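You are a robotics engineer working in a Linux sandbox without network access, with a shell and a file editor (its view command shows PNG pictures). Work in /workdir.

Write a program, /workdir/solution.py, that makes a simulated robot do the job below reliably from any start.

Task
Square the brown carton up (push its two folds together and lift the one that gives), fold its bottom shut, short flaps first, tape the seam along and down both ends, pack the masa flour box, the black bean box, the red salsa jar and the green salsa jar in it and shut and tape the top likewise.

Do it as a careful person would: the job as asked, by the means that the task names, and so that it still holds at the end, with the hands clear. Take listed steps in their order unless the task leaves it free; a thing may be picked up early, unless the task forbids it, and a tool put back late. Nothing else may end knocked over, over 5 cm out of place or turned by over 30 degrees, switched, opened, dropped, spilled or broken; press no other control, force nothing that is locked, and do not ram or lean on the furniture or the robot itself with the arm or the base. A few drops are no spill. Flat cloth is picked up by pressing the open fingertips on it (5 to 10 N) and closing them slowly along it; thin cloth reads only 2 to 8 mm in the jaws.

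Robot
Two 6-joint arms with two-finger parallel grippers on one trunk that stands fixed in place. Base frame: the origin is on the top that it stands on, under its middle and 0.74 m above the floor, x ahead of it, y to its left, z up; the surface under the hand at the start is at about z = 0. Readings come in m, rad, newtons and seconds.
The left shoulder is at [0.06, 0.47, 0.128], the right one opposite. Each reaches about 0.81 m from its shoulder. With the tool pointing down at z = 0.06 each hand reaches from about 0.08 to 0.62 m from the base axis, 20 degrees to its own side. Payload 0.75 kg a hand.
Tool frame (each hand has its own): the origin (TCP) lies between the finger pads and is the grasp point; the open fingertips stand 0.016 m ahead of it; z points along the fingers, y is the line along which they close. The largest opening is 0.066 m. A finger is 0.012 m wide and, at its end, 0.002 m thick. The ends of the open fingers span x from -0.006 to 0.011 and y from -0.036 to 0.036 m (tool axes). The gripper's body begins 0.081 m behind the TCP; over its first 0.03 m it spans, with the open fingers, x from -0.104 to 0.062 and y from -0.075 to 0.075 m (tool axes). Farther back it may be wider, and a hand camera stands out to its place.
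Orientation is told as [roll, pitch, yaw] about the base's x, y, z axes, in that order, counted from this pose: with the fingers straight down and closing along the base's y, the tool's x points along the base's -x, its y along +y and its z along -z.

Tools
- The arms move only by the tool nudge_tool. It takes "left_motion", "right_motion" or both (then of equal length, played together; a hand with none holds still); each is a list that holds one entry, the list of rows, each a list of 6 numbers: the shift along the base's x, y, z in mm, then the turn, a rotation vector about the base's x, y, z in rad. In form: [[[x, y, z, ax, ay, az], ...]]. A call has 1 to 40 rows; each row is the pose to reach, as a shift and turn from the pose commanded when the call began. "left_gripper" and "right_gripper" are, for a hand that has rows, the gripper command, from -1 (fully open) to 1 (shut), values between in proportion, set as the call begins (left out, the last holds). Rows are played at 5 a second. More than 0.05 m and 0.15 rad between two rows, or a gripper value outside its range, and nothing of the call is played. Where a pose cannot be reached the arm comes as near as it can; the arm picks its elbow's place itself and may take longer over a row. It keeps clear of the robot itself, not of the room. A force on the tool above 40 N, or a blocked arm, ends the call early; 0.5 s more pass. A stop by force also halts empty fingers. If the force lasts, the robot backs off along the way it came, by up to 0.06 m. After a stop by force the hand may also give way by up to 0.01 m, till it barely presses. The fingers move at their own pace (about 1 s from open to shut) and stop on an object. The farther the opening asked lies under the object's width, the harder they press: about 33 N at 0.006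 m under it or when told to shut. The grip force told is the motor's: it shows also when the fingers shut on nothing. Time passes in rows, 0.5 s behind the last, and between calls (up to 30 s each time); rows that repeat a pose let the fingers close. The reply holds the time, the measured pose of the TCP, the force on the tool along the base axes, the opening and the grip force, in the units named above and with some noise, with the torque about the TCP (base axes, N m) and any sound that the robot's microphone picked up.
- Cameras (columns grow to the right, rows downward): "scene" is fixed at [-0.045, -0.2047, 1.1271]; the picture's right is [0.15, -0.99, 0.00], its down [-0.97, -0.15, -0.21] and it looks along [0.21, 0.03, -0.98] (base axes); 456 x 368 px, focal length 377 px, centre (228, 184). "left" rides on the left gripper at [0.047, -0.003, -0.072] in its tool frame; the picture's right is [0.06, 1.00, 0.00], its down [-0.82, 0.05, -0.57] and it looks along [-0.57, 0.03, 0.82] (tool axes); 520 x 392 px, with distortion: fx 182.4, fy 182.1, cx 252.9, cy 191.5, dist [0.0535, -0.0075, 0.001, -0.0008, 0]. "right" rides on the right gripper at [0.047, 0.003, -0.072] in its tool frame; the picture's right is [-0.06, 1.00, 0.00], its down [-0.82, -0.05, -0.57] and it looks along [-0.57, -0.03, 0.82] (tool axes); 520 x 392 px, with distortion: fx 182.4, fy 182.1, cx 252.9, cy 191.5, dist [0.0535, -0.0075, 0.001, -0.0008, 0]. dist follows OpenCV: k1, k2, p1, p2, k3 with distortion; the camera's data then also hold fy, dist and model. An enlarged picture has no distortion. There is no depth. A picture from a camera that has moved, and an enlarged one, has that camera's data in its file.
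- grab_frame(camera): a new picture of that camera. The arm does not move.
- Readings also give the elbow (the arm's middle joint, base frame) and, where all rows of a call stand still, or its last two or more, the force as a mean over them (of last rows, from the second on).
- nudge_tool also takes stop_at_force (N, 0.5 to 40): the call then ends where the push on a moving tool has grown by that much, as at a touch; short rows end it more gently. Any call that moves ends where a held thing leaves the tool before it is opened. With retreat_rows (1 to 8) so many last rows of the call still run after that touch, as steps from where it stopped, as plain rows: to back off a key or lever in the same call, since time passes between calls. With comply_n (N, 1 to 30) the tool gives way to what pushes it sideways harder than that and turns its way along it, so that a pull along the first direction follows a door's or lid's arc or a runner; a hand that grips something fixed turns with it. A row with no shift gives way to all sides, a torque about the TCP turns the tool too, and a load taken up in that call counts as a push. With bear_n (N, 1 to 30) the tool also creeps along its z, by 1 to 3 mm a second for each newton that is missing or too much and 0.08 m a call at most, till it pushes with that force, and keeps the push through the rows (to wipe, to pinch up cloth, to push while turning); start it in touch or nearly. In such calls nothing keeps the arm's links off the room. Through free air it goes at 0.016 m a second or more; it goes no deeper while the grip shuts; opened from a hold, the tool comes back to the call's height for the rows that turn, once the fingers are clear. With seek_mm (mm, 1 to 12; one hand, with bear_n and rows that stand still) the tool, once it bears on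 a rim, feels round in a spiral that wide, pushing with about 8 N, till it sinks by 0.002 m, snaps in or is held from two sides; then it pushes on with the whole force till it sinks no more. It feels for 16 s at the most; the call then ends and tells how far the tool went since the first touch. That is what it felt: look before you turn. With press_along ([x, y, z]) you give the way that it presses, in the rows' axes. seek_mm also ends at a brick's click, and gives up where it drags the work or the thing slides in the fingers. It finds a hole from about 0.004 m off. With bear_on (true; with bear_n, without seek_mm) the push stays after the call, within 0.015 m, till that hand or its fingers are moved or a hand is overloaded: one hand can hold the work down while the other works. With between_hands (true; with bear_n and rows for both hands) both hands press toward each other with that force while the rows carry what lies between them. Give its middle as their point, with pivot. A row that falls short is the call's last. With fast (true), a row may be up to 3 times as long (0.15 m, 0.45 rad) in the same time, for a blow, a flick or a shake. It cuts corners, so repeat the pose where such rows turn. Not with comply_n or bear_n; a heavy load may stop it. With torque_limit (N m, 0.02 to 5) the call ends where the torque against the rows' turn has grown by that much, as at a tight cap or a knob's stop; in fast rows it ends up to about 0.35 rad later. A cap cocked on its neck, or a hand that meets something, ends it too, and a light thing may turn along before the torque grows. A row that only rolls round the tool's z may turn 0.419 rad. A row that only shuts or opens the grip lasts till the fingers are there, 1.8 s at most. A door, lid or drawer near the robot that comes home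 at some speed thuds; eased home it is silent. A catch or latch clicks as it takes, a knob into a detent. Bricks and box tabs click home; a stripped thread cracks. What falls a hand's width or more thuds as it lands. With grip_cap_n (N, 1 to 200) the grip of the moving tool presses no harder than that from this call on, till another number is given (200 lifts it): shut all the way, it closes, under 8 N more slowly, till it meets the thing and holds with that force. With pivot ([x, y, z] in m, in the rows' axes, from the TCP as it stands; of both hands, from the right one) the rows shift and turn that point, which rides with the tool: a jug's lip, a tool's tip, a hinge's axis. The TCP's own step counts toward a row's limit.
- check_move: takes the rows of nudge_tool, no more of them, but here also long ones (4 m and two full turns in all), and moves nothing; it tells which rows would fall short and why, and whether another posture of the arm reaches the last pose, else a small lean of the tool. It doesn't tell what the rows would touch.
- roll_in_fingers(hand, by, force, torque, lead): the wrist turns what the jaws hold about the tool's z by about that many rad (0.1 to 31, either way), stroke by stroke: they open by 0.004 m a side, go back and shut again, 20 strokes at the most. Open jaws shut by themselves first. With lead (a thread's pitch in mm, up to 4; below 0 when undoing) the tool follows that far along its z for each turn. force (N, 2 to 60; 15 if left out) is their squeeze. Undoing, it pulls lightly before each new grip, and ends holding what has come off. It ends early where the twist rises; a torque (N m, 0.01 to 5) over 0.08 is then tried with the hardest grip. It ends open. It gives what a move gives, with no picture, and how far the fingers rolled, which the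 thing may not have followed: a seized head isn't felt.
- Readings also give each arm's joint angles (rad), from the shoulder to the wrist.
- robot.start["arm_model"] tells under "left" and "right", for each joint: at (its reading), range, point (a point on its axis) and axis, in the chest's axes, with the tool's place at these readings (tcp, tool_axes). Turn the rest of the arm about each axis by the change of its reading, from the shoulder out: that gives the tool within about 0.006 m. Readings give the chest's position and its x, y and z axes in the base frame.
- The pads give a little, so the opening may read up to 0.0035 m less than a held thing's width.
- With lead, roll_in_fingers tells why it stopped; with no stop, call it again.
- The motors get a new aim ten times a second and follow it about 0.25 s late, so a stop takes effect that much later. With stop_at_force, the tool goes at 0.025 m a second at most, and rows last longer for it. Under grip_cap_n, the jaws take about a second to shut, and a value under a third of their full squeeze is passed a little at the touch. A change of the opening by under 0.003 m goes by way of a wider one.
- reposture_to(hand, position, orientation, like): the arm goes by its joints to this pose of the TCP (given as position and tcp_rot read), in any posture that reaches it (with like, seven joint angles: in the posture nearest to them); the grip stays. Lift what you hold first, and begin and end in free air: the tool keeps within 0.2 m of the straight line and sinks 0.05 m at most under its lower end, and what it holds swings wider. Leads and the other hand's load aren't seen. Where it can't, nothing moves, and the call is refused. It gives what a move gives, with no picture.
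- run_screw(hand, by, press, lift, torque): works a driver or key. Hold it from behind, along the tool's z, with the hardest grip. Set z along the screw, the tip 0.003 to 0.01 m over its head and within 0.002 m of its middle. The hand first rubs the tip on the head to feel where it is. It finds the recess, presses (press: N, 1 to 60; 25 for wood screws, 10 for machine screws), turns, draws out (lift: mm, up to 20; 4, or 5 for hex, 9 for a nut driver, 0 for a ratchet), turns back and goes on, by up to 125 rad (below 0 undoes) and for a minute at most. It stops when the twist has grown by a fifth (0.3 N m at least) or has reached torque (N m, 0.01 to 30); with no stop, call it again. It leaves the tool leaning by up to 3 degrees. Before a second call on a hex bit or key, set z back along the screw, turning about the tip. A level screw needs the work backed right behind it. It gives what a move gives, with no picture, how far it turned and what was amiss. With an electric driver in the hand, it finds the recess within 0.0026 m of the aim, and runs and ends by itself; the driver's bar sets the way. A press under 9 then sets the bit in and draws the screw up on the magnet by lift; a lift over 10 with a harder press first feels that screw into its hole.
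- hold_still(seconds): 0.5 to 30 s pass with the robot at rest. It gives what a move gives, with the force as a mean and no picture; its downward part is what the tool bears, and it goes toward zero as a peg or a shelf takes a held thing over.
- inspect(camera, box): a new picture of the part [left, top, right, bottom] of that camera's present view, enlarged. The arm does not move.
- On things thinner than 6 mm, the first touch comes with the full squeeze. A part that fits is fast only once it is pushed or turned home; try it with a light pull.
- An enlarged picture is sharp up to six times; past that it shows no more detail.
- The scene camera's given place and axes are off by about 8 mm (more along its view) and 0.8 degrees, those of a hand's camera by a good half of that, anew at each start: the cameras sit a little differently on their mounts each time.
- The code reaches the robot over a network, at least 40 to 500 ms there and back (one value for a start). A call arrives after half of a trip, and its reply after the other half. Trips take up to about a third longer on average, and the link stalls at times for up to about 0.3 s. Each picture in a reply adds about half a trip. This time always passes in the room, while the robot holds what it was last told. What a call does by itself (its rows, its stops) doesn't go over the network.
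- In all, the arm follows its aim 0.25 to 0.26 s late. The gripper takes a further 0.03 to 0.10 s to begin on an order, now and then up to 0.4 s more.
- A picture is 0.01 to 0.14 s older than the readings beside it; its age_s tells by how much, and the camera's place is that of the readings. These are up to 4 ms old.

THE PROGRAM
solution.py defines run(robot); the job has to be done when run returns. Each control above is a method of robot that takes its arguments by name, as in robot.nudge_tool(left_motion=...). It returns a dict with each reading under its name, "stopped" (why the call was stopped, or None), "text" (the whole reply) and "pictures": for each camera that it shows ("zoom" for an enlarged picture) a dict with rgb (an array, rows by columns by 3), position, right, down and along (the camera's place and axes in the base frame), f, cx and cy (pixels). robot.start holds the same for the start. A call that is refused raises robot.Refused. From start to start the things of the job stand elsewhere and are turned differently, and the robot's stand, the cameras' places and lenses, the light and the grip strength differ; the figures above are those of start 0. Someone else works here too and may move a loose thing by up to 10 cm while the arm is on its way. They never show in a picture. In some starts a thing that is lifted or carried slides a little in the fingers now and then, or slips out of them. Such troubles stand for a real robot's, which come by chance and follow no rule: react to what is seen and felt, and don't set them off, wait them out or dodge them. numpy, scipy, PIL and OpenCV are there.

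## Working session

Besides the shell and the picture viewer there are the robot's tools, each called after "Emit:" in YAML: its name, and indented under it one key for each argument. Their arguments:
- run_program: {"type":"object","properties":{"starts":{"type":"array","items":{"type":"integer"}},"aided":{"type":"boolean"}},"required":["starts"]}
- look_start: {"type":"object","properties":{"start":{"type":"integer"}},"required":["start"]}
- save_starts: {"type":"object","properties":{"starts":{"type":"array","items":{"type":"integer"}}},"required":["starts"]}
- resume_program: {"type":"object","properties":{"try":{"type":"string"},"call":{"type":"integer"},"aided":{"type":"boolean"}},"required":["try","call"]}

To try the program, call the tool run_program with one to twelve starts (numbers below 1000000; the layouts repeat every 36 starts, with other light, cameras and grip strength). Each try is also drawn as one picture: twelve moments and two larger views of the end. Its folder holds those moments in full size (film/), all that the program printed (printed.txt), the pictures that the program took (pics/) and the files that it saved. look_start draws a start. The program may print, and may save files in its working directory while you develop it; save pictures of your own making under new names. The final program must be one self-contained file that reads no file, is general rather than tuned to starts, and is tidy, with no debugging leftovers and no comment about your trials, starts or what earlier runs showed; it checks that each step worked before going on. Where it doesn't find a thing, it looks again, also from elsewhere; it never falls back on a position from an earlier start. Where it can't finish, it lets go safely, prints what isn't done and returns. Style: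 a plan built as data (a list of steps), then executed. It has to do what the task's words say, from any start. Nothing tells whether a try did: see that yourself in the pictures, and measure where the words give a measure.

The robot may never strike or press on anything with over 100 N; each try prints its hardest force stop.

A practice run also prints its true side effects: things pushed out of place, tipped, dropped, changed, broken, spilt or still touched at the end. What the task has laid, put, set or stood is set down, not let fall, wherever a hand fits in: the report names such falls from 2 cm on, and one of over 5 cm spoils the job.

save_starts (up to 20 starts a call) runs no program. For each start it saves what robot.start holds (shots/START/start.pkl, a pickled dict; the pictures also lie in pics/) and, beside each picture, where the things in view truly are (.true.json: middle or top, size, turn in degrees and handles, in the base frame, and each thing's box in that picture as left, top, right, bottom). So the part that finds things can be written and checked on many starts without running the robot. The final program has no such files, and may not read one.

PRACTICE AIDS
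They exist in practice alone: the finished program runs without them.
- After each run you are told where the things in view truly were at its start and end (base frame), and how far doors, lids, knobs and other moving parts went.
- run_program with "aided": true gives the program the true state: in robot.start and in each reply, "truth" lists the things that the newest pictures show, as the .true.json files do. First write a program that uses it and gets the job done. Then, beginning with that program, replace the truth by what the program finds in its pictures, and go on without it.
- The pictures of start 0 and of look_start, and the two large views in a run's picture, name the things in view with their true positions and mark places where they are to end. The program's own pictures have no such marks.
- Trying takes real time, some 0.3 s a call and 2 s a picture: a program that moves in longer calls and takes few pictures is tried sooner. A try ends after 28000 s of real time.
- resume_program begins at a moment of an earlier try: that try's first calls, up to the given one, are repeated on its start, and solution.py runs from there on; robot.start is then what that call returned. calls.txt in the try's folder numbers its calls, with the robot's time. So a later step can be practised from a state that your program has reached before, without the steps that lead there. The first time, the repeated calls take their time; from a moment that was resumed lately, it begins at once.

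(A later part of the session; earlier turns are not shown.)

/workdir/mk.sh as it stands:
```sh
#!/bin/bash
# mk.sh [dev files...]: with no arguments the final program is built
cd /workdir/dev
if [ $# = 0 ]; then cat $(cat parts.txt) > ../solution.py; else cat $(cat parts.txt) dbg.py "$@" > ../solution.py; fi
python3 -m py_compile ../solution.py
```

Emit:
run_program:
  starts: [23,113,26,27,120,122,123,124,125,128,129,132]
  aided: true

```text
start 23: the program ran to its end; ended at 1341 s after 711 calls; force stops 0; side effects: none; picture: runs/099_start23/film.png
truly, at the start (base frame, m): masa flour box middle [0.137, 0.013, 0.038], turned 31.0 degrees; brown carton inside top [0.045, -0.287, 0.079], turned -101.0 degrees; black bean box middle [0.139, -0.089, 0.033], turned -150.0 degrees; red salsa jar middle [0.307, -0.211, 0.036], turned -4.0 degrees; green salsa jar middle [0.287, 0.089, 0.036], turned 101.0 degrees; red tape gun middle [0.332, -0.431, 0.029], turned -88.0 degrees; carton leaflet middle [0.546, -0.244, 0.133], turned -90.0 degrees; brown carton back top flap middle [0.148, -0.459, 0.011], turned to 0.0 degrees (shut 90.0, open 0.0); brown carton front top flap middle [0.176, -0.311, 0.002], turned to 0.0 degrees (shut 90.0, open 0.0); brown carton left top flap middle [0.178, -0.281, 0.008], turned to 0.0 degrees (shut 90.0, open 0.0); brown carton back wall middle [0.06, -0.442, 0.011], turned to 178.0 degrees (shut 90.0, open 0.0); brown carton left wall middle [0.094, -0.265, 0.008], turned to 2.0 degrees (shut 90.0, open 0.0)
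truly, at the end (base frame, m): brown carton middle [0.204, 0.087, 0.052], turned 21.0 degrees; red tape gun middle [0.33, -0.438, 0.029], turned -87.0 degrees; brown carton front top flap middle [0.218, 0.051, 0.103], turned to 90.1 degrees (shut 90.0, open 0.0); carton leaflet middle [0.546, -0.244, 0.133], turned -90.0 degrees; brown carton back top flap middle [0.246, -0.021, 0.103], turned to 90.3 degrees (shut 90.0, open 0.0); brown carton left top flap middle [0.168, -0.009, 0.099], turned to 90.0 degrees (shut 90.0, open 0.0); brown carton back wall middle [0.26, -0.056, 0.052], turned to 90.3 degrees (shut 90.0, open 0.0); brown carton left wall middle [0.132, -0.023, 0.052], turned to 89.7 degrees (shut 90.0, open 0.0)
truly, parts that move: brown carton back top flap turns from 90 (shut) to 0 (open) degrees: 0 at the start, -82.5 to 90.3 on the way, 90.3 at the end; brown carton front top flap turns from 90 (shut) to 0 (open) degrees: 0 at the start, -83.9 to 90.9 on the way, 90.1 at the end; brown carton left top flap turns from 90 (shut) to 0 (open) degrees: 0 at the start, -38.9 to 104.3 on the way, 90 at the end; brown carton back wall turns from 90 (shut) to 0 (open) degrees: 178 at the start, 45 to 178 on the way, 90.3 at the end; brown carton left wall turns from 90 (shut) to 0 (open) degrees: 2 at the start, 2 to 135 on the way, 89.7 at the end; brown carton back bottom flap turns from 90 (shut) to 0 (open) degrees: 0 at the start, -0.1 to 90.9 on the way, 90 at the end; brown carton front bottom flap turns from 90 (shut) to 0 (open) degrees: 0 at the start, -0.1 to 90.3 on the way, 90 at the end; brown carton left bottom flap turns from 90 (shut) to 0 (open) degrees: 0 at the start, 0 to 107 on the way, 89.7 at the end
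ok 711 1341.4

start 113: the program ran to its end; ended at 1343 s after 690 calls; force stops 0; side effects: none; picture: runs/099_start113/film.png
truly, at the start (base frame, m): masa flour box middle [0.368, -0.031, 0.038], turned 176.0 degrees; brown carton inside top [0.029, -0.248, 0.079], turned -75.0 degrees; black bean box middle [0.268, -0.114, 0.033], turned -87.0 degrees; red salsa jar middle [0.17, -0.062, 0.036], turned 157.0 degrees; green salsa jar middle [0.231, 0.181, 0.036], turned 60.0 degrees; red tape gun middle [0.312, -0.425, 0.029], turned -90.0 degrees; brown carton back top flap middle [0.197, -0.359, 0.011], turned to 0.0 degrees (shut 90.0, open 0.0); carton leaflet middle [0.574, -0.317, 0.133], turned -108.0 degrees; brown carton front top flap middle [0.158, -0.214, 0.002], turned to 0.0 degrees (shut 90.0, open 0.0); brown carton back wall middle [0.111, -0.381, 0.011], turned to 178.0 degrees (shut 90.0, open 0.0); brown carton left top flap middle [0.147, -0.186, 0.008], turned to 0.0 degrees (shut 90.0, open 0.0); brown carton left wall middle [0.065, -0.207, 0.008], turned to 2.0 degrees (shut 90.0, open 0.0); brown carton back bottom flap middle [0.025, -0.404, 0.011], turned to 0.0 degrees (shut 90.0, open 0.0); brown carton front bottom flap middle [-0.013, -0.259, 0.002], turned to 0.0 degrees (shut 90.0, open 0.0); brown carton left bottom flap middle [-0.017, -0.229, 0.008], turned to 0.0 degrees (shut 90.0, open 0.0)
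truly, at the end (base frame, m): red tape gun middle [0.314, -0.428, 0.029], turned -89.0 degrees; brown carton front top flap middle [0.22, 0.052, 0.103], turned to 90.1 degrees (shut 90.0, open 0.0); brown carton right top flap middle [0.299, 0.041, 0.099], turned to 90.0 degrees (shut 90.0, open 0.0); carton leaflet middle [0.574, -0.317, 0.133], turned -108.0 degrees; brown carton back top flap middle [0.251, -0.019, 0.103], turned to 90.3 degrees (shut 90.0, open 0.0); brown carton left top flap middle [0.171, -0.008, 0.099], turned to 90.0 degrees (shut 90.0, open 0.0); brown carton back wall middle [0.265, -0.054, 0.052], turned to 91.3 degrees (shut 90.0, open 0.0); brown carton left wall middle [0.136, -0.022, 0.052], turned to 88.7 degrees (shut 90.0, open 0.0)
truly, parts that move: brown carton back top flap turns from 90 (shut) to 0 (open) degrees: 0 at the start, -82.3 to 90.3 on the way, 90.3 at the end; brown carton front top flap turns from 90 (shut) to 0 (open) degrees: 0 at the start, -83.5 to 90.8 on the way, 90.1 at the end; brown carton back wall turns from 90 (shut) to 0 (open) degrees: 178 at the start, 45 to 178 on the way, 91.3 at the end; brown carton left top flap turns from 90 (shut) to 0 (open) degrees: 0 at the start, -37.2 to 104.3 on the way, 90 at the end; brown carton left wall turns from 90 (shut) to 0 (open) degrees: 2 at the start, 2 to 135 on the way, 88.7 at the end; brown carton back bottom flap turns from 90 (shut) to 0 (open) degrees: 0 at the start, -0.8 to 90.7 on the way, 90 at the end; brown carton front bottom flap turns from 90 (shut) to 0 (open) degrees: 0 at the start, -0.8 to 90.3 on the way, 90 at the end; brown carton left bottom flap turns from 90 (shut) to 0 (open) degrees: 0 at the start, 0 to 104.1 on the way,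 89.7 at the end
ok 690 1343.1

start 26: the program ran to its end; ended at 1299 s after 668 calls; force stops 0; side effects: none; picture: runs/099_start26/film.png
truly, at the start (base frame, m): masa flour box middle [0.14, 0.018, 0.038], turned -67.0 degrees; brown carton inside top [0.086, -0.285, 0.079], turned -103.0 degrees; black bean box middle [0.26, -0.103, 0.033], turned -49.0 degrees; red salsa jar middle [0.195, 0.167, 0.036], turned 99.0 degrees; green salsa jar middle [0.303, 0.023, 0.036], turned -25.0 degrees; red tape gun middle [0.291, -0.44, 0.029], turned -86.0 degrees; brown carton back top flap middle [0.183, -0.461, 0.011], turned to 0.0 degrees (shut 90.0, open 0.0); brown carton front top flap middle [0.216, -0.314, 0.002], turned to 0.0 degrees (shut 90.0, open 0.0); brown carton left top flap middle [0.219, -0.284, 0.008], turned to 0.0 degrees (shut 90.0, open 0.0); carton leaflet middle [0.556, -0.237, 0.133], turned -102.0 degrees; brown carton back wall middle [0.097, -0.441, 0.011], turned to 178.0 degrees (shut 90.0, open 0.0); brown carton left wall middle [0.136, -0.266, 0.008], turned to 2.0 degrees (shut 90.0, open 0.0); brown carton back bottom flap middle [0.01, -0.422, 0.011], turned to 0.0 degrees (shut 90.0, open 0.0); brown carton left bottom flap middle [0.053, -0.247, 0.008], turned to 0.0 degrees (shut 90.0, open 0.0); brown carton front bottom flap middle [0.043, -0.276, 0.002], turned to 0.0 degrees (shut 90.0, open 0.0)
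truly, at the end (base frame, m): red tape gun middle [0.294, -0.455, 0.029], turned -84.0 degrees; brown carton front top flap middle [0.219, 0.05, 0.103], turned to 90.1 degrees (shut 90.0, open 0.0); brown carton back top flap middle [0.247, -0.022, 0.103], turned to 90.3 degrees (shut 90.0, open 0.0); brown carton left top flap middle [0.169, -0.011, 0.099], turned to 90.0 degrees (shut 90.0, open 0.0); brown carton back wall middle [0.261, -0.057, 0.052], turned to 90.2 degrees (shut 90.0, open 0.0); carton leaflet middle [0.556, -0.237, 0.133], turned -102.0 degrees; brown carton left wall middle [0.134, -0.025, 0.052], turned to 89.8 degrees (shut 90.0, open 0.0)
truly, parts that move: brown carton back top flap turns from 90 (shut) to 0 (open) degrees: 0 at the start, -83.4 to 90.3 on the way, 90.3 at the end; brown carton front top flap turns from 90 (shut) to 0 (open) degrees: 0 at the start, -85.1 to 90.7 on the way, 90.1 at the end; brown carton left top flap turns from 90 (shut) to 0 (open) degrees: 0 at the start, -38.9 to 104.3 on the way, 90 at the end; brown carton back wall turns from 90 (shut) to 0 (open) degrees: 178 at the start, 45 to 178 on the way, 90.2 at the end; brown carton left wall turns from 90 (shut) to 0 (open) degrees: 2 at the start, 2 to 135 on the way, 89.8 at the end; brown carton back bottom flap turns from 90 (shut) to 0 (open) degrees: 0 at the start, -0.3 to 91 on the way, 90 at the end; brown carton left bottom flap turns from 90 (shut) to 0 (open) degrees: 0 at the start, 0 to 105.7 on the way, 89.7 at the end; brown carton front bottom flap turns from 90 (shut) to 0 (open) degrees: 0 at the start, -0.3 to 90.3 on the way, 90 at the end
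ok 668 1299.1

start 27: the program ran to its end; ended at 1385 s after 713 calls; force stops 0; side effects: none; picture: runs/099_start27/film.png
truly, at the start (base frame, m): masa flour box middle [0.372, -0.17, 0.038], turned -147.0 degrees; black bean box middle [0.18, -0.087, 0.033], turned -16.0 degrees; red salsa jar middle [0.283, 0.004, 0.036], turned 133.0 degrees; green salsa jar middle [0.169, 0.0, 0.036], turned 157.0 degrees; red tape gun middle [0.315, -0.443, 0.029], turned -86.0 degrees; carton leaflet middle [0.531, -0.3, 0.133], turned -90.0 degrees; brown carton back top flap middle [0.186, -0.395, 0.011], turned to 0.0 degrees (shut 90.0, open 0.0); brown carton back wall middle [0.097, -0.395, 0.011], turned to 178.0 degrees (shut 90.0, open 0.0); brown carton front top flap middle [0.186, -0.245, 0.002], turned to 0.0 degrees (shut 90.0, open 0.0); brown carton left top flap middle [0.182, -0.215, 0.008], turned to 0.0 degrees (shut 90.0, open 0.0); brown carton back bottom flap middle [0.008, -0.395, 0.011], turned to 0.0 degrees (shut 90.0, open 0.0); brown carton left wall middle [0.097, -0.215, 0.008], turned to 2.0 degrees (shut 90.0, open 0.0)
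truly, at the end (base frame, m): brown carton middle [0.198, 0.089, 0.052], turned 22.0 degrees; red tape gun middle [0.316, -0.445, 0.029], turned -85.0 degrees; brown carton front top flap middle [0.212, 0.053, 0.103], turned to 90.1 degrees (shut 90.0, open 0.0); carton leaflet middle [0.531, -0.3, 0.133], turned -90.0 degrees; brown carton back top flap middle [0.243, -0.018, 0.103], turned to 90.3 degrees (shut 90.0, open 0.0); brown carton left top flap middle [0.164, -0.008, 0.099], turned to 90.0 degrees (shut 90.0, open 0.0); brown carton back wall middle [0.257, -0.053, 0.052], turned to 90.8 degrees (shut 90.0, open 0.0); brown carton left wall middle [0.128, -0.023, 0.052], turned to 89.2 degrees (shut 90.0, open 0.0)
truly, parts that move: brown carton back top flap turns from 90 (shut) to 0 (open) degrees: 0 at the start, -83 to 90.3 on the way, 90.3 at the end; brown carton back wall turns from 90 (shut) to 0 (open) degrees: 178 at the start, 45 to 178 on the way, 90.8 at the end; brown carton front top flap turns from 90 (shut) to 0 (open) degrees: 0 at the start, -83.7 to 91 on the way, 90.1 at the end; brown carton left top flap turns from 90 (shut) to 0 (open) degrees: 0 at the start, -42.8 to 104.2 on the way, 90 at the end; brown carton back bottom flap turns from 90 (shut) to 0 (open) degrees: 0 at the start, -0.1 to 90.6 on the way, 90 at the end; brown carton left wall turns from 90 (shut) to 0 (open) degrees: 2 at the start, 2 to 135 on the way, 89.2 at the end; brown carton front bottom flap turns from 90 (shut) to 0 (open) degrees: 0 at the start, -0.3 to 90.3 on the way, 90 at the end; brown carton left bottom flap turns from 90 (shut) to 0 (open) degrees: 0 at the start, 0 to 106.2 on the way, 89.7 at the end
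ok 713 1384.6

start 120: the program ran to its end; ended at 1402 s after 763 calls; force stops 0; side effects: none; picture: runs/099_start120/film.png
truly, at the start (base frame, m): masa flour box middle [0.329, 0.057, 0.038], turned -37.0 degrees; brown carton inside top [0.04, -0.238, 0.079], turned -96.0 degrees; black bean box middle [0.274, -0.071, 0.033], turned -43.0 degrees; red salsa jar middle [0.225, 0.136, 0.036], turned -159.0 degrees; green salsa jar middle [0.134, -0.01, 0.036], turned 113.0 degrees; red tape gun middle [0.286, -0.384, 0.029], turned -83.0 degrees; brown carton back top flap middle [0.156, -0.402, 0.011], turned to 0.0 degrees (shut 90.0, open 0.0); carton leaflet middle [0.502, -0.249, 0.133], turned -96.0 degrees; brown carton front top flap middle [0.173, -0.253, 0.002], turned to 0.0 degrees (shut 90.0, open 0.0); brown carton back wall middle [0.068, -0.392, 0.011], turned to 178.0 degrees (shut 90.0, open 0.0); brown carton left top flap middle [0.172, -0.222, 0.008], turned to 0.0 degrees (shut 90.0, open 0.0); brown carton left wall middle [0.088, -0.213, 0.008], turned to 2.0 degrees (shut 90.0, open 0.0); brown carton back bottom flap middle [-0.02, -0.382, 0.011], turned to 0.0 degrees (shut 90.0, open 0.0)
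truly, at the end (base frame, m): brown carton middle [0.207, 0.082, 0.052], turned 22.0 degrees; masa flour box middle [0.271, 0.045, 0.045], turned -158.0 degrees; red tape gun middle [0.285, -0.392, 0.029], turned -82.0 degrees; brown carton front top flap middle [0.221, 0.047, 0.103], turned to 90.1 degrees (shut 90.0, open 0.0); brown carton right top flap middle [0.3, 0.036, 0.099], turned to 90.0 degrees (shut 90.0, open 0.0); carton leaflet middle [0.502, -0.249, 0.133], turned -96.0 degrees; brown carton back wall middle [0.265, -0.06, 0.052], turned to 90.6 degrees (shut 90.0, open 0.0); brown carton back top flap middle [0.251, -0.025, 0.103], turned to 90.3 degrees (shut 90.0, open 0.0); brown carton left top flap middle [0.172, -0.014, 0.099], turned to 90.0 degrees (shut 90.0, open 0.0); brown carton left wall middle [0.137, -0.029, 0.052], turned to 89.4 degrees (shut 90.0, open 0.0)
truly, parts that move: brown carton back top flap turns from 90 (shut) to 0 (open) degrees: 0 at the start, -81.7 to 90.3 on the way, 90.3 at the end; brown carton front top flap turns from 90 (shut) to 0 (open) degrees: 0 at the start, -85.4 to 90.3 on the way, 90.1 at the end; brown carton back wall turns from 90 (shut) to 0 (open) degrees: 178 at the start, 45 to 178 on the way, 90.6 at the end; brown carton left top flap turns from 90 (shut) to 0 (open) degrees: 0 at the start, -41.9 to 104.2 on the way, 90 at the end; brown carton left wall turns from 90 (shut) to 0 (open) degrees: 2 at the start, 2 to 135 on the way, 89.4 at the end; brown carton back bottom flap turns from 90 (shut) to 0 (open) degrees: 0 at the start, 0 to 90.7 on the way, 90 at the end; brown carton front bottom flap turns from 90 (shut) to 0 (open) degrees: 0 at the start, 0 to 90.3 on the way, 90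 at the end; brown carton left bottom flap turns from 90 (shut) to 0 (open) degrees: 0 at the start, 0 to 104.6 on the way, 89.7 at the end
ok 763 1402.3

start 122: the program ran to its end; ended at 1370 s after 710 calls; force stops 0; side effects: none; picture: runs/099_start122/film.png
truly, at the start (base frame, m): masa flour box middle [0.369, -0.117, 0.038], turned -162.0 degrees; brown carton inside top [0.081, -0.305, 0.079], turned -82.0 degrees; black bean box middle [0.276, -0.084, 0.033], turned -82.0 degrees; red salsa jar middle [0.128, -0.043, 0.036], turned -152.0 degrees; green salsa jar middle [0.286, 0.024, 0.036], turned -35.0 degrees; red tape gun middle [0.319, -0.416, 0.029], turned -86.0 degrees; brown carton back top flap middle [0.234, -0.434, 0.011], turned to 0.0 degrees (shut 90.0, open 0.0); brown carton front top flap middle [0.213, -0.286, 0.002], turned to 0.0 degrees (shut 90.0, open 0.0); brown carton back wall middle [0.146, -0.447, 0.011], turned to 178.0 degrees (shut 90.0, open 0.0); brown carton left top flap middle [0.205, -0.256, 0.008], turned to 0.0 degrees (shut 90.0, open 0.0); carton leaflet middle [0.609, -0.217, 0.133], turned -88.0 degrees; brown carton left wall middle [0.12, -0.269, 0.008], turned to 2.0 degrees (shut 90.0, open 0.0); brown carton back bottom flap middle [0.058, -0.459, 0.011], turned to 0.0 degrees (shut 90.0, open 0.0); brown carton front bottom flap middle [0.037, -0.311, 0.002], turned to 0.0 degrees (shut 90.0, open 0.0); brown carton left bottom flap middle [0.036, -0.281, 0.008], turned to 0.0 degrees (shut 90.0, open 0.0)
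truly, at the end (base frame, m): brown carton middle [0.209, 0.085, 0.052], turned 21.0 degrees; red tape gun middle [0.319, -0.417, 0.029], turned -85.0 degrees; brown carton front top flap middle [0.223, 0.049, 0.103], turned to 90.1 degrees (shut 90.0, open 0.0); brown carton right top flap middle [0.303, 0.037, 0.099], turned to 90.0 degrees (shut 90.0, open 0.0); brown carton left top flap middle [0.173, -0.01, 0.099], turned to 90.0 degrees (shut 90.0, open 0.0); brown carton back top flap middle [0.253, -0.022, 0.103], turned to 90.3 degrees (shut 90.0, open 0.0); brown carton back wall middle [0.267, -0.058, 0.052], turned to 91.4 degrees (shut 90.0, open 0.0); brown carton left wall middle [0.138, -0.024, 0.052], turned to 88.6 degrees (shut 90.0, open 0.0)
truly, parts that move: brown carton back top flap turns from 90 (shut) to 0 (open) degrees: 0 at the start, -81 to 90.3 on the way, 90.3 at the end; brown carton front top flap turns from 90 (shut) to 0 (open) degrees: 0 at the start, -83 to 90.9 on the way, 90.1 at the end; brown carton back wall turns from 90 (shut) to 0 (open) degrees: 178 at the start, 45 to 178 on the way, 91.4 at the end; brown carton left top flap turns from 90 (shut) to 0 (open) degrees: 0 at the start, -40.3 to 104.3 on the way, 90 at the end; brown carton left wall turns from 90 (shut) to 0 (open) degrees: 2 at the start, 2 to 135 on the way, 88.6 at the end; brown carton back bottom flap turns from 90 (shut) to 0 (open) degrees: 0 at the start, -0.1 to 90.7 on the way, 90 at the end; brown carton front bottom flap turns from 90 (shut) to 0 (open) degrees: 0 at the start, -0.2 to 90.3 on the way, 90 at the end; brown carton left bottom flap turns from 90 (shut) to 0 (open) degrees: 0 at the start, 0 to 104.9 on the way, 89.7 at the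 end
ok 710 1369.4

start 123: the program ran to its end; ended at 1439 s after 714 calls; force stops 0; side effects: none; picture: runs/099_start123/film.png
truly, at the start (base frame, m): masa flour box middle [0.293, -0.027, 0.038], turned 36.0 degrees; brown carton inside top [0.028, -0.247, 0.079], turned -108.0 degrees; black bean box middle [0.329, -0.18, 0.033], turned 165.0 degrees; red salsa jar middle [0.167, -0.005, 0.036], turned 108.0 degrees; green salsa jar middle [0.149, 0.11, 0.036], turned -12.0 degrees; carton leaflet middle [0.485, -0.303, 0.133], turned -91.0 degrees; red tape gun middle [0.284, -0.395, 0.029], turned -82.0 degrees; brown carton left top flap middle [0.161, -0.258, 0.008], turned to 0.0 degrees (shut 90.0, open 0.0); brown carton front top flap middle [0.155, -0.287, 0.002], turned to 0.0 degrees (shut 90.0, open 0.0); brown carton back top flap middle [0.109, -0.43, 0.011], turned to 0.0 degrees (shut 90.0, open 0.0); brown carton left wall middle [0.08, -0.232, 0.008], turned to 2.0 degrees (shut 90.0, open 0.0); brown carton back wall middle [0.025, -0.403, 0.011], turned to 178.0 degrees (shut 90.0, open 0.0); brown carton left bottom flap middle [-0.001, -0.206, 0.008], turned to 0.0 degrees (shut 90.0, open 0.0); brown carton front bottom flap middle [-0.014, -0.233, 0.002], turned to 0.0 degrees (shut 90.0, open 0.0)
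truly, at the end (base frame, m): brown carton middle [0.205, 0.084, 0.052], turned 21.0 degrees; red tape gun middle [0.285, -0.403, 0.029], turned -81.0 degrees; carton leaflet middle [0.485, -0.303, 0.133], turned -91.0 degrees; brown carton front top flap middle [0.219, 0.049, 0.103], turned to 90.1 degrees (shut 90.0, open 0.0); brown carton back top flap middle [0.249, -0.023, 0.103], turned to 90.3 degrees (shut 90.0, open 0.0); brown carton left top flap middle [0.17, -0.011, 0.099], turned to 90.0 degrees (shut 90.0, open 0.0); brown carton back wall middle [0.263, -0.058, 0.052], turned to 90.9 degrees (shut 90.0, open 0.0); brown carton left wall middle [0.134, -0.026, 0.052], turned to 89.1 degrees (shut 90.0, open 0.0)
truly, parts that move: brown carton left top flap turns from 90 (shut) to 0 (open) degrees: 0 at the start, -38.2 to 104.3 on the way, 90 at the end; brown carton front top flap turns from 90 (shut) to 0 (open) degrees: 0 at the start, -86.2 to 90.9 on the way, 90.1 at the end; brown carton back top flap turns from 90 (shut) to 0 (open) degrees: 0 at the start, -81.3 to 90.3 on the way, 90.3 at the end; brown carton left wall turns from 90 (shut) to 0 (open) degrees: 2 at the start, 2 to 135 on the way, 89.1 at the end; brown carton back wall turns from 90 (shut) to 0 (open) degrees: 178 at the start, 45 to 178 on the way, 90.9 at the end; brown carton left bottom flap turns from 90 (shut) to 0 (open) degrees: 0 at the start, 0 to 105.3 on the way, 89.7 at the end; brown carton front bottom flap turns from 90 (shut) to 0 (open) degrees: 0 at the start, -0.4 to 90.3 on the way, 90 at the end; brown carton back bottom flap turns from 90 (shut) to 0 (open) degrees: 0 at the start, -0.4 to 90.8 on the way, 90 at the end
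ok 714 1439.4

start 124: the program ran to its end; ended at 1517 s after 688 calls; force stops 0; side effects: none; picture: runs/099_start124/film.png
truly, at the start (base frame, m): masa flour box middle [0.346, -0.139, 0.038], turned 103.0 degrees; brown carton inside top [0.039, -0.266, 0.079], turned -81.0 degrees; black bean box middle [0.239, 0.041, 0.033], turned -162.0 degrees; red salsa jar middle [0.044, -0.085, 0.036], turned -89.0 degrees; green salsa jar middle [0.331, -0.004, 0.036], turned 170.0 degrees; red tape gun middle [0.325, -0.411, 0.029], turned -83.0 degrees; brown carton back top flap middle [0.194, -0.392, 0.011], turned to 0.0 degrees (shut 90.0, open 0.0); brown carton back wall middle [0.107, -0.407, 0.011], turned to 178.0 degrees (shut 90.0, open 0.0); brown carton front top flap middle [0.17, -0.244, 0.002], turned to 0.0 degrees (shut 90.0, open 0.0); brown carton left top flap middle [0.162, -0.215, 0.008], turned to 0.0 degrees (shut 90.0, open 0.0); carton leaflet middle [0.571, -0.288, 0.133], turned -76.0 degrees; brown carton left wall middle [0.078, -0.229, 0.008], turned to 2.0 degrees (shut 90.0, open 0.0); brown carton back bottom flap middle [0.019, -0.421, 0.011], turned to 0.0 degrees (shut 90.0, open 0.0)
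truly, at the end (base frame, m): brown carton middle [0.204, 0.09, 0.052], turned 22.0 degrees; red tape gun middle [0.326, -0.413, 0.029], turned -82.0 degrees; brown carton front top flap middle [0.218, 0.054, 0.103], turned to 90.1 degrees (shut 90.0, open 0.0); carton leaflet middle [0.571, -0.288, 0.133], turned -76.0 degrees; brown carton back top flap middle [0.247, -0.017, 0.103], turned to 90.3 degrees (shut 90.0, open 0.0); brown carton left top flap middle [0.169, -0.007, 0.099], turned to 90.0 degrees (shut 90.0, open 0.0); brown carton back wall middle [0.262, -0.052, 0.052], turned to 90.3 degrees (shut 90.0, open 0.0); brown carton left wall middle [0.134, -0.021, 0.052], turned to 89.7 degrees (shut 90.0, open 0.0)
truly, parts that move: brown carton back top flap turns from 90 (shut) to 0 (open) degrees: 0 at the start, -79.9 to 90.3 on the way, 90.3 at the end; brown carton back wall turns from 90 (shut) to 0 (open) degrees: 178 at the start, 45 to 178 on the way, 90.3 at the end; brown carton front top flap turns from 90 (shut) to 0 (open) degrees: 0 at the start, -82.8 to 90.8 on the way, 90.1 at the end; brown carton left top flap turns from 90 (shut) to 0 (open) degrees: 0 at the start, -38.3 to 104.3 on the way, 90 at the end; brown carton left wall turns from 90 (shut) to 0 (open) degrees: 2 at the start, 2 to 135 on the way, 89.7 at the end; brown carton back bottom flap turns from 90 (shut) to 0 (open) degrees: 0 at the start, -0.4 to 90.9 on the way, 90 at the end; brown carton front bottom flap turns from 90 (shut) to 0 (open) degrees: 0 at the start, -0.3 to 90.3 on the way, 90 at the end; brown carton left bottom flap turns from 90 (shut) to 0 (open) degrees: 0 at the start, 0 to 105.7 on the way, 89.7 at the end
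ok 688 1517.2

start 125: the program ran to its end; ended at 1257 s after 692 calls; force stops 0; side effects: none; picture: runs/099_start125/film.png
truly, at the start (base frame, m): masa flour box middle [0.302, -0.113, 0.038], turned 38.0 degrees; brown carton inside top [0.002, -0.195, 0.079], turned -90.0 degrees; black bean box middle [0.257, 0.129, 0.033], turned 61.0 degrees; red salsa jar middle [0.136, -0.005, 0.036], turned 74.0 degrees; green salsa jar middle [0.171, 0.116, 0.036], turned -176.0 degrees; red tape gun middle [0.265, -0.393, 0.029], turned -86.0 degrees; carton leaflet middle [0.481, -0.25, 0.133], turned -90.0 degrees; brown carton back top flap middle [0.136, -0.345, 0.011], turned to 0.0 degrees (shut 90.0, open 0.0); brown carton front top flap middle [0.136, -0.195, 0.002], turned to 0.0 degrees (shut 90.0, open 0.0); brown carton back wall middle [0.047, -0.345, 0.011], turned to 178.0 degrees (shut 90.0, open 0.0); brown carton left top flap middle [0.132, -0.165, 0.008], turned to 0.0 degrees (shut 90.0, open 0.0)
truly, at the end (base frame, m): red tape gun middle [0.269, -0.394, 0.029], turned -86.0 degrees; brown carton front top flap middle [0.214, 0.052, 0.103], turned to 90.1 degrees (shut 90.0, open 0.0); carton leaflet middle [0.481, -0.25, 0.133], turned -90.0 degrees; brown carton back top flap middle [0.244, -0.019, 0.103], turned to 90.3 degrees (shut 90.0, open 0.0); brown carton left top flap middle [0.166, -0.01, 0.099], turned to 90.0 degrees (shut 90.0, open 0.0); brown carton back wall middle [0.259, -0.055, 0.052], turned to 90.5 degrees (shut 90.0, open 0.0); brown carton left wall middle [0.131, -0.025, 0.052], turned to 89.5 degrees (shut 90.0, open 0.0)
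truly, parts that move: brown carton back top flap turns from 90 (shut) to 0 (open) degrees: 0 at the start, -80.2 to 90.3 on the way, 90.3 at the end; brown carton front top flap turns from 90 (shut) to 0 (open) degrees: 0 at the start, -82.7 to 90.9 on the way, 90.1 at the end; brown carton back wall turns from 90 (shut) to 0 (open) degrees: 178 at the start, 45 to 178 on the way, 90.5 at the end; brown carton left top flap turns from 90 (shut) to 0 (open) degrees: 0 at the start, -39 to 104.2 on the way, 90 at the end; brown carton back bottom flap turns from 90 (shut) to 0 (open) degrees: 0 at the start, -0.1 to 90.8 on the way, 90 at the end; brown carton left wall turns from 90 (shut) to 0 (open) degrees: 2 at the start, 2 to 135 on the way, 89.5 at the end; brown carton front bottom flap turns from 90 (shut) to 0 (open) degrees: 0 at the start, -0.1 to 90.3 on the way, 90 at the end; brown carton left bottom flap turns from 90 (shut) to 0 (open) degrees: 0 at the start, 0 to 104.7 on the way, 89.7 at the end
ok 692 1257.2

start 128: the program ran to its end; ended at 1278 s after 706 calls; force stops 0; side effects: none; picture: runs/099_start128/film.png
truly, at the start (base frame, m): brown carton middle [0.14, -0.236, 0.002], turned -106.0 degrees; masa flour box middle [0.144, 0.004, 0.038], turned 134.0 degrees; brown carton inside top [0.098, -0.224, 0.079], turned -106.0 degrees; black bean box middle [0.406, -0.178, 0.033], turned 55.0 degrees; red salsa jar middle [0.278, -0.052, 0.036], turned 131.0 degrees; green salsa jar middle [0.395, 0.006, 0.036], turned -5.0 degrees; red tape gun middle [0.329, -0.433, 0.029], turned -92.0 degrees; brown carton left top flap middle [0.23, -0.231, 0.008], turned to 0.0 degrees (shut 90.0, open 0.0); brown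 carton front top flap middle [0.226, -0.261, 0.002], turned to 0.0 degrees (shut 90.0, open 0.0); brown carton back top flap middle [0.183, -0.405, 0.011], turned to 0.0 degrees (shut 90.0, open 0.0); brown carton left wall middle [0.149, -0.207, 0.008], turned to 2.0 degrees (shut 90.0, open 0.0); brown carton back wall middle [0.098, -0.38, 0.011], turned to 178.0 degrees (shut 90.0, open 0.0); carton leaflet middle [0.592, -0.267, 0.133], turned -86.0 degrees; brown carton left bottom flap middle [0.068, -0.183, 0.008], turned to 0.0 degrees (shut 90.0, open 0.0); brown carton front bottom flap middle [0.055, -0.211, 0.002], turned to 0.0 degrees (shut 90.0, open 0.0); brown carton back bottom flap middle [0.013, -0.355, 0.011], turned to 0.0 degrees (shut 90.0, open 0.0)
truly, at the end (base frame, m): brown carton middle [0.209, 0.087, 0.052], turned 21.0 degrees; red tape gun middle [0.327, -0.438, 0.029], turned -92.0 degrees; brown carton front top flap middle [0.223, 0.051, 0.103], turned to 90.1 degrees (shut 90.0, open 0.0); brown carton right top flap middle [0.304, 0.04, 0.099], turned to 90.0 degrees (shut 90.0, open 0.0); brown carton right wall middle [0.339, 0.055, 0.052], turned to 88.2 degrees (shut 90.0, open 0.0); brown carton back top flap middle [0.256, -0.019, 0.103], turned to 90.3 degrees (shut 90.0, open 0.0); brown carton left top flap middle [0.175, -0.008, 0.099], turned to 90.0 degrees (shut 90.0, open 0.0); brown carton back wall middle [0.27, -0.055, 0.052], turned to 91.8 degrees (shut 90.0, open 0.0); carton leaflet middle [0.592, -0.267, 0.133], turned -86.0 degrees; brown carton left wall middle [0.14, -0.023, 0.052], turned to 88.2 degrees (shut 90.0, open 0.0)
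truly, parts that move: brown carton left top flap turns from 90 (shut) to 0 (open) degrees: 0 at the start, -38.1 to 104.3 on the way, 90 at the end; brown carton front top flap turns from 90 (shut) to 0 (open) degrees: 0 at the start, -83.3 to 90.8 on the way, 90.1 at the end; brown carton back top flap turns from 90 (shut) to 0 (open) degrees: 0 at the start, -81.3 to 90.3 on the way, 90.3 at the end; brown carton left wall turns from 90 (shut) to 0 (open) degrees: 2 at the start, 2 to 135 on the way, 88.2 at the end; brown carton back wall turns from 90 (shut) to 0 (open) degrees: 178 at the start, 45 to 178 on the way, 91.8 at the end; brown carton left bottom flap turns from 90 (shut) to 0 (open) degrees: 0 at the start, 0 to 104 on the way, 89.7 at the end; brown carton front bottom flap turns from 90 (shut) to 0 (open) degrees: 0 at the start, 0 to 90.3 on the way, 90 at the end; brown carton back bottom flap turns from 90 (shut) to 0 (open) degrees: 0 at the start, 0 to 90.6 on the way, 90 at the end
ok 706 1277.9

start 129: the program ran to its end; ended at 1393 s after 715 calls; force stops 0; side effects: none; picture: runs/099_start129/film.png
truly, at the start (base frame, m): masa flour box middle [0.316, 0.108, 0.038], turned -92.0 degrees; brown carton inside top [0.118, -0.285, 0.079], turned -106.0 degrees; black bean box middle [0.336, -0.066, 0.033], turned 146.0 degrees; red salsa jar middle [0.103, -0.061, 0.036], turned 43.0 degrees; green salsa jar middle [0.143, 0.075, 0.036], turned 115.0 degrees; red tape gun middle [0.321, -0.396, 0.029], turned -92.0 degrees; brown carton front top flap middle [0.246, -0.321, 0.002], turned to 0.0 degrees (shut 90.0, open 0.0); brown carton left top flap middle [0.251, -0.291, 0.008], turned to 0.0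 degrees (shut 90.0, open 0.0); carton leaflet middle [0.579, -0.314, 0.133], turned -105.0 degrees; brown carton back top flap middle [0.205, -0.466, 0.011], turned to 0.0 degrees (shut 90.0, open 0.0); brown carton left wall middle [0.169, -0.268, 0.008], turned to 2.0 degrees (shut 90.0, open 0.0); brown carton back wall middle [0.119, -0.441, 0.011], turned to 178.0 degrees (shut 90.0, open 0.0); brown carton left bottom flap middle [0.087, -0.245, 0.008], turned to 0.0 degrees (shut 90.0, open 0.0); brown carton front bottom flap middle [0.075, -0.272, 0.002], turned to 0.0 degrees (shut 90.0, open 0.0); brown carton back bottom flap middle [0.034, -0.417, 0.011], turned to 0.0 degrees (shut 90.0, open 0.0)
truly, at the end (base frame, m): brown carton middle [0.209, 0.086, 0.052], turned 22.0 degrees; masa flour box middle [0.273, 0.05, 0.045], turned -158.0 degrees; red tape gun middle [0.32, -0.407, 0.029], turned -91.0 degrees; brown carton front top flap middle [0.223, 0.05, 0.103], turned to 90.1 degrees (shut 90.0, open 0.0); brown carton right top flap middle [0.301, 0.04, 0.099], turned to 90.0 degrees (shut 90.0, open 0.0); carton leaflet middle [0.579, -0.314, 0.133], turned -105.0 degrees; brown carton left top flap middle [0.173, -0.01, 0.099], turned to 90.0 degrees (shut 90.0, open 0.0); brown carton back top flap middle [0.252, -0.021, 0.103], turned to 90.3 degrees (shut 90.0, open 0.0); brown carton back wall middle [0.266, -0.057, 0.052], turned to 90.4 degrees (shut 90.0, open 0.0)
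truly, parts that move: brown carton front top flap turns from 90 (shut) to 0 (open) degrees: 0 at the start, -80.4 to 90.7 on the way, 90.1 at the end; brown carton left top flap turns from 90 (shut) to 0 (open) degrees: 0 at the start, -39 to 104.2 on the way, 90 at the end; brown carton back top flap turns from 90 (shut) to 0 (open) degrees: 0 at the start, -80.8 to 90.3 on the way, 90.3 at the end; brown carton left wall turns from 90 (shut) to 0 (open) degrees: 2 at the start, 2 to 135 on the way, 89.6 at the end; brown carton back wall turns from 90 (shut) to 0 (open) degrees: 178 at the start, 45 to 178 on the way, 90.4 at the end; brown carton left bottom flap turns from 90 (shut) to 0 (open) degrees: 0 at the start, 0 to 105.6 on the way, 89.7 at the end; brown carton front bottom flap turns from 90 (shut) to 0 (open) degrees: 0 at the start, -0.1 to 90.3 on the way, 90 at the end; brown carton back bottom flap turns from 90 (shut) to 0 (open) degrees: 0 at the start, -0.1 to 90.8 on the way, 90 at the end
ok 715 1392.6

start 132: the program ran to its end; ended at 1243 s after 682 calls; force stops 0; side effects: none; picture: runs/099_start132/film.png
truly, at the start (base frame, m): masa flour box middle [0.11, 0.039, 0.038], turned 106.0 degrees; brown carton inside top [0.03, -0.196, 0.079], turned -113.0 degrees; black bean box middle [0.25, -0.159, 0.033], turned -96.0 degrees; red salsa jar middle [0.247, -0.064, 0.036], turned 144.0 degrees; green salsa jar middle [0.263, 0.075, 0.036], turned -96.0 degrees; red tape gun middle [0.273, -0.378, 0.029], turned -91.0 degrees; carton leaflet middle [0.481, -0.195, 0.133], turned -94.0 degrees; brown carton front top flap middle [0.152, -0.248, 0.002], turned to 0.0 degrees (shut 90.0, open 0.0);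 brown carton left top flap middle [0.161, -0.219, 0.008], turned to 0.0 degrees (shut 90.0, open 0.0); brown carton back top flap middle [0.093, -0.386, 0.011], turned to 0.0 degrees (shut 90.0, open 0.0); brown carton left wall middle [0.082, -0.185, 0.008], turned to 2.0 degrees (shut 90.0, open 0.0); brown carton back wall middle [0.012, -0.351, 0.011], turned to 178.0 degrees (shut 90.0, open 0.0)
truly, at the end (base frame, m): red tape gun middle [0.275, -0.387, 0.029], turned -90.0 degrees; brown carton front top flap middle [0.219, 0.048, 0.103], turned to 90.1 degrees (shut 90.0, open 0.0); carton leaflet middle [0.481, -0.195, 0.133], turned -94.0 degrees; brown carton back top flap middle [0.251, -0.023, 0.103], turned to 90.3 degrees (shut 90.0, open 0.0); brown carton left top flap middle [0.17, -0.011, 0.099], turned to 90.0 degrees (shut 90.0, open 0.0); brown carton back wall middle [0.264, -0.059, 0.052], turned to 91.8 degrees (shut 90.0, open 0.0); brown carton left wall middle [0.135, -0.026, 0.052], turned to 88.2 degrees (shut 90.0, open 0.0)
truly, parts that move: brown carton front top flap turns from 90 (shut) to 0 (open) degrees: 0 at the start, -83.7 to 90.4 on the way, 90.1 at the end; brown carton left top flap turns from 90 (shut) to 0 (open) degrees: 0 at the start, -42.4 to 104.3 on the way, 90 at the end; brown carton back top flap turns from 90 (shut) to 0 (open) degrees: 0 at the start, -82.3 to 90.3 on the way, 90.3 at the end; brown carton left wall turns from 90 (shut) to 0 (open) degrees: 2 at the start, 2 to 135 on the way, 88.2 at the end; brown carton back wall turns from 90 (shut) to 0 (open) degrees: 178 at the start, 45 to 178 on the way, 91.8 at the end; brown carton back bottom flap turns from 90 (shut) to 0 (open) degrees: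 0 at the start, 0 to 90.5 on the way, 90 at the end; brown carton front bottom flap turns from 90 (shut) to 0 (open) degrees: 0 at the start, 0 to 90.3 on the way, 90 at the end; brown carton left bottom flap turns from 90 (shut) to 0 (open) degrees: 0 at the start, 0 to 106.1 on the way, 89.7 at the end
ok 682 1242.6
```

```bash
cd /workdir
grep -h "DAB" runs/099_*/log.txt | awk '{print $4,$5}' | sort | uniq -c
./mk.sh && cp solution.py tmp/solution_100.py && timeout 300 python3 dry.py 0 | tail -2; wc -l solution.py; sed -n 1,40p solution.py; grep -n -i "truth\|open(\|pickle\|debug\|TODO\|start [0-9]\|/workdir" solution.py; python3 -m pyflakes solution.py 2>/dev/null
```

```text
    360 top True
      1 wall False
    143 wall True
0 calls 508 time 1291 
[0, 59, 73, 147, 287, 302, 412, 511, 525, 671, 685, 721, 781, 813, 852, 898, 951, 1024, 1123, 1136, 1271, 1285]
2094 solution.py
"""Makes up a flat carton, tapes its bottom, packs four goods in it, and shuts and tapes its top.

Lengths are in metres and poses are 4 x 4 matrices in the base frame. PLAN, at the end, lists the steps.
"""
from collections import namedtuple
from contextlib import suppress
from itertools import product

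import cv2
import numpy as np
from scipy.ndimage import map_coordinates
from scipy.optimize import least_squares, minimize
from scipy.spatial.transform import Rotation as Rot


class Trouble(Exception):
    """A step did not work."""


# ---- Geometry ----

DOWN = np.diag([-1.0, 1.0, -1.0])
X, Y, Z = np.eye(3)
SIDES = ('left', 'right')
rad = np.radians


def vec(*a):
    return np.array(a, float)


def unit(v):
    v = np.asarray(v, float)
    return v / np.linalg.norm(v)


def rot(axis, angle):
    return Rot.from_rotvec(np.asarray(axis, float) * angle).as_matrix()
```

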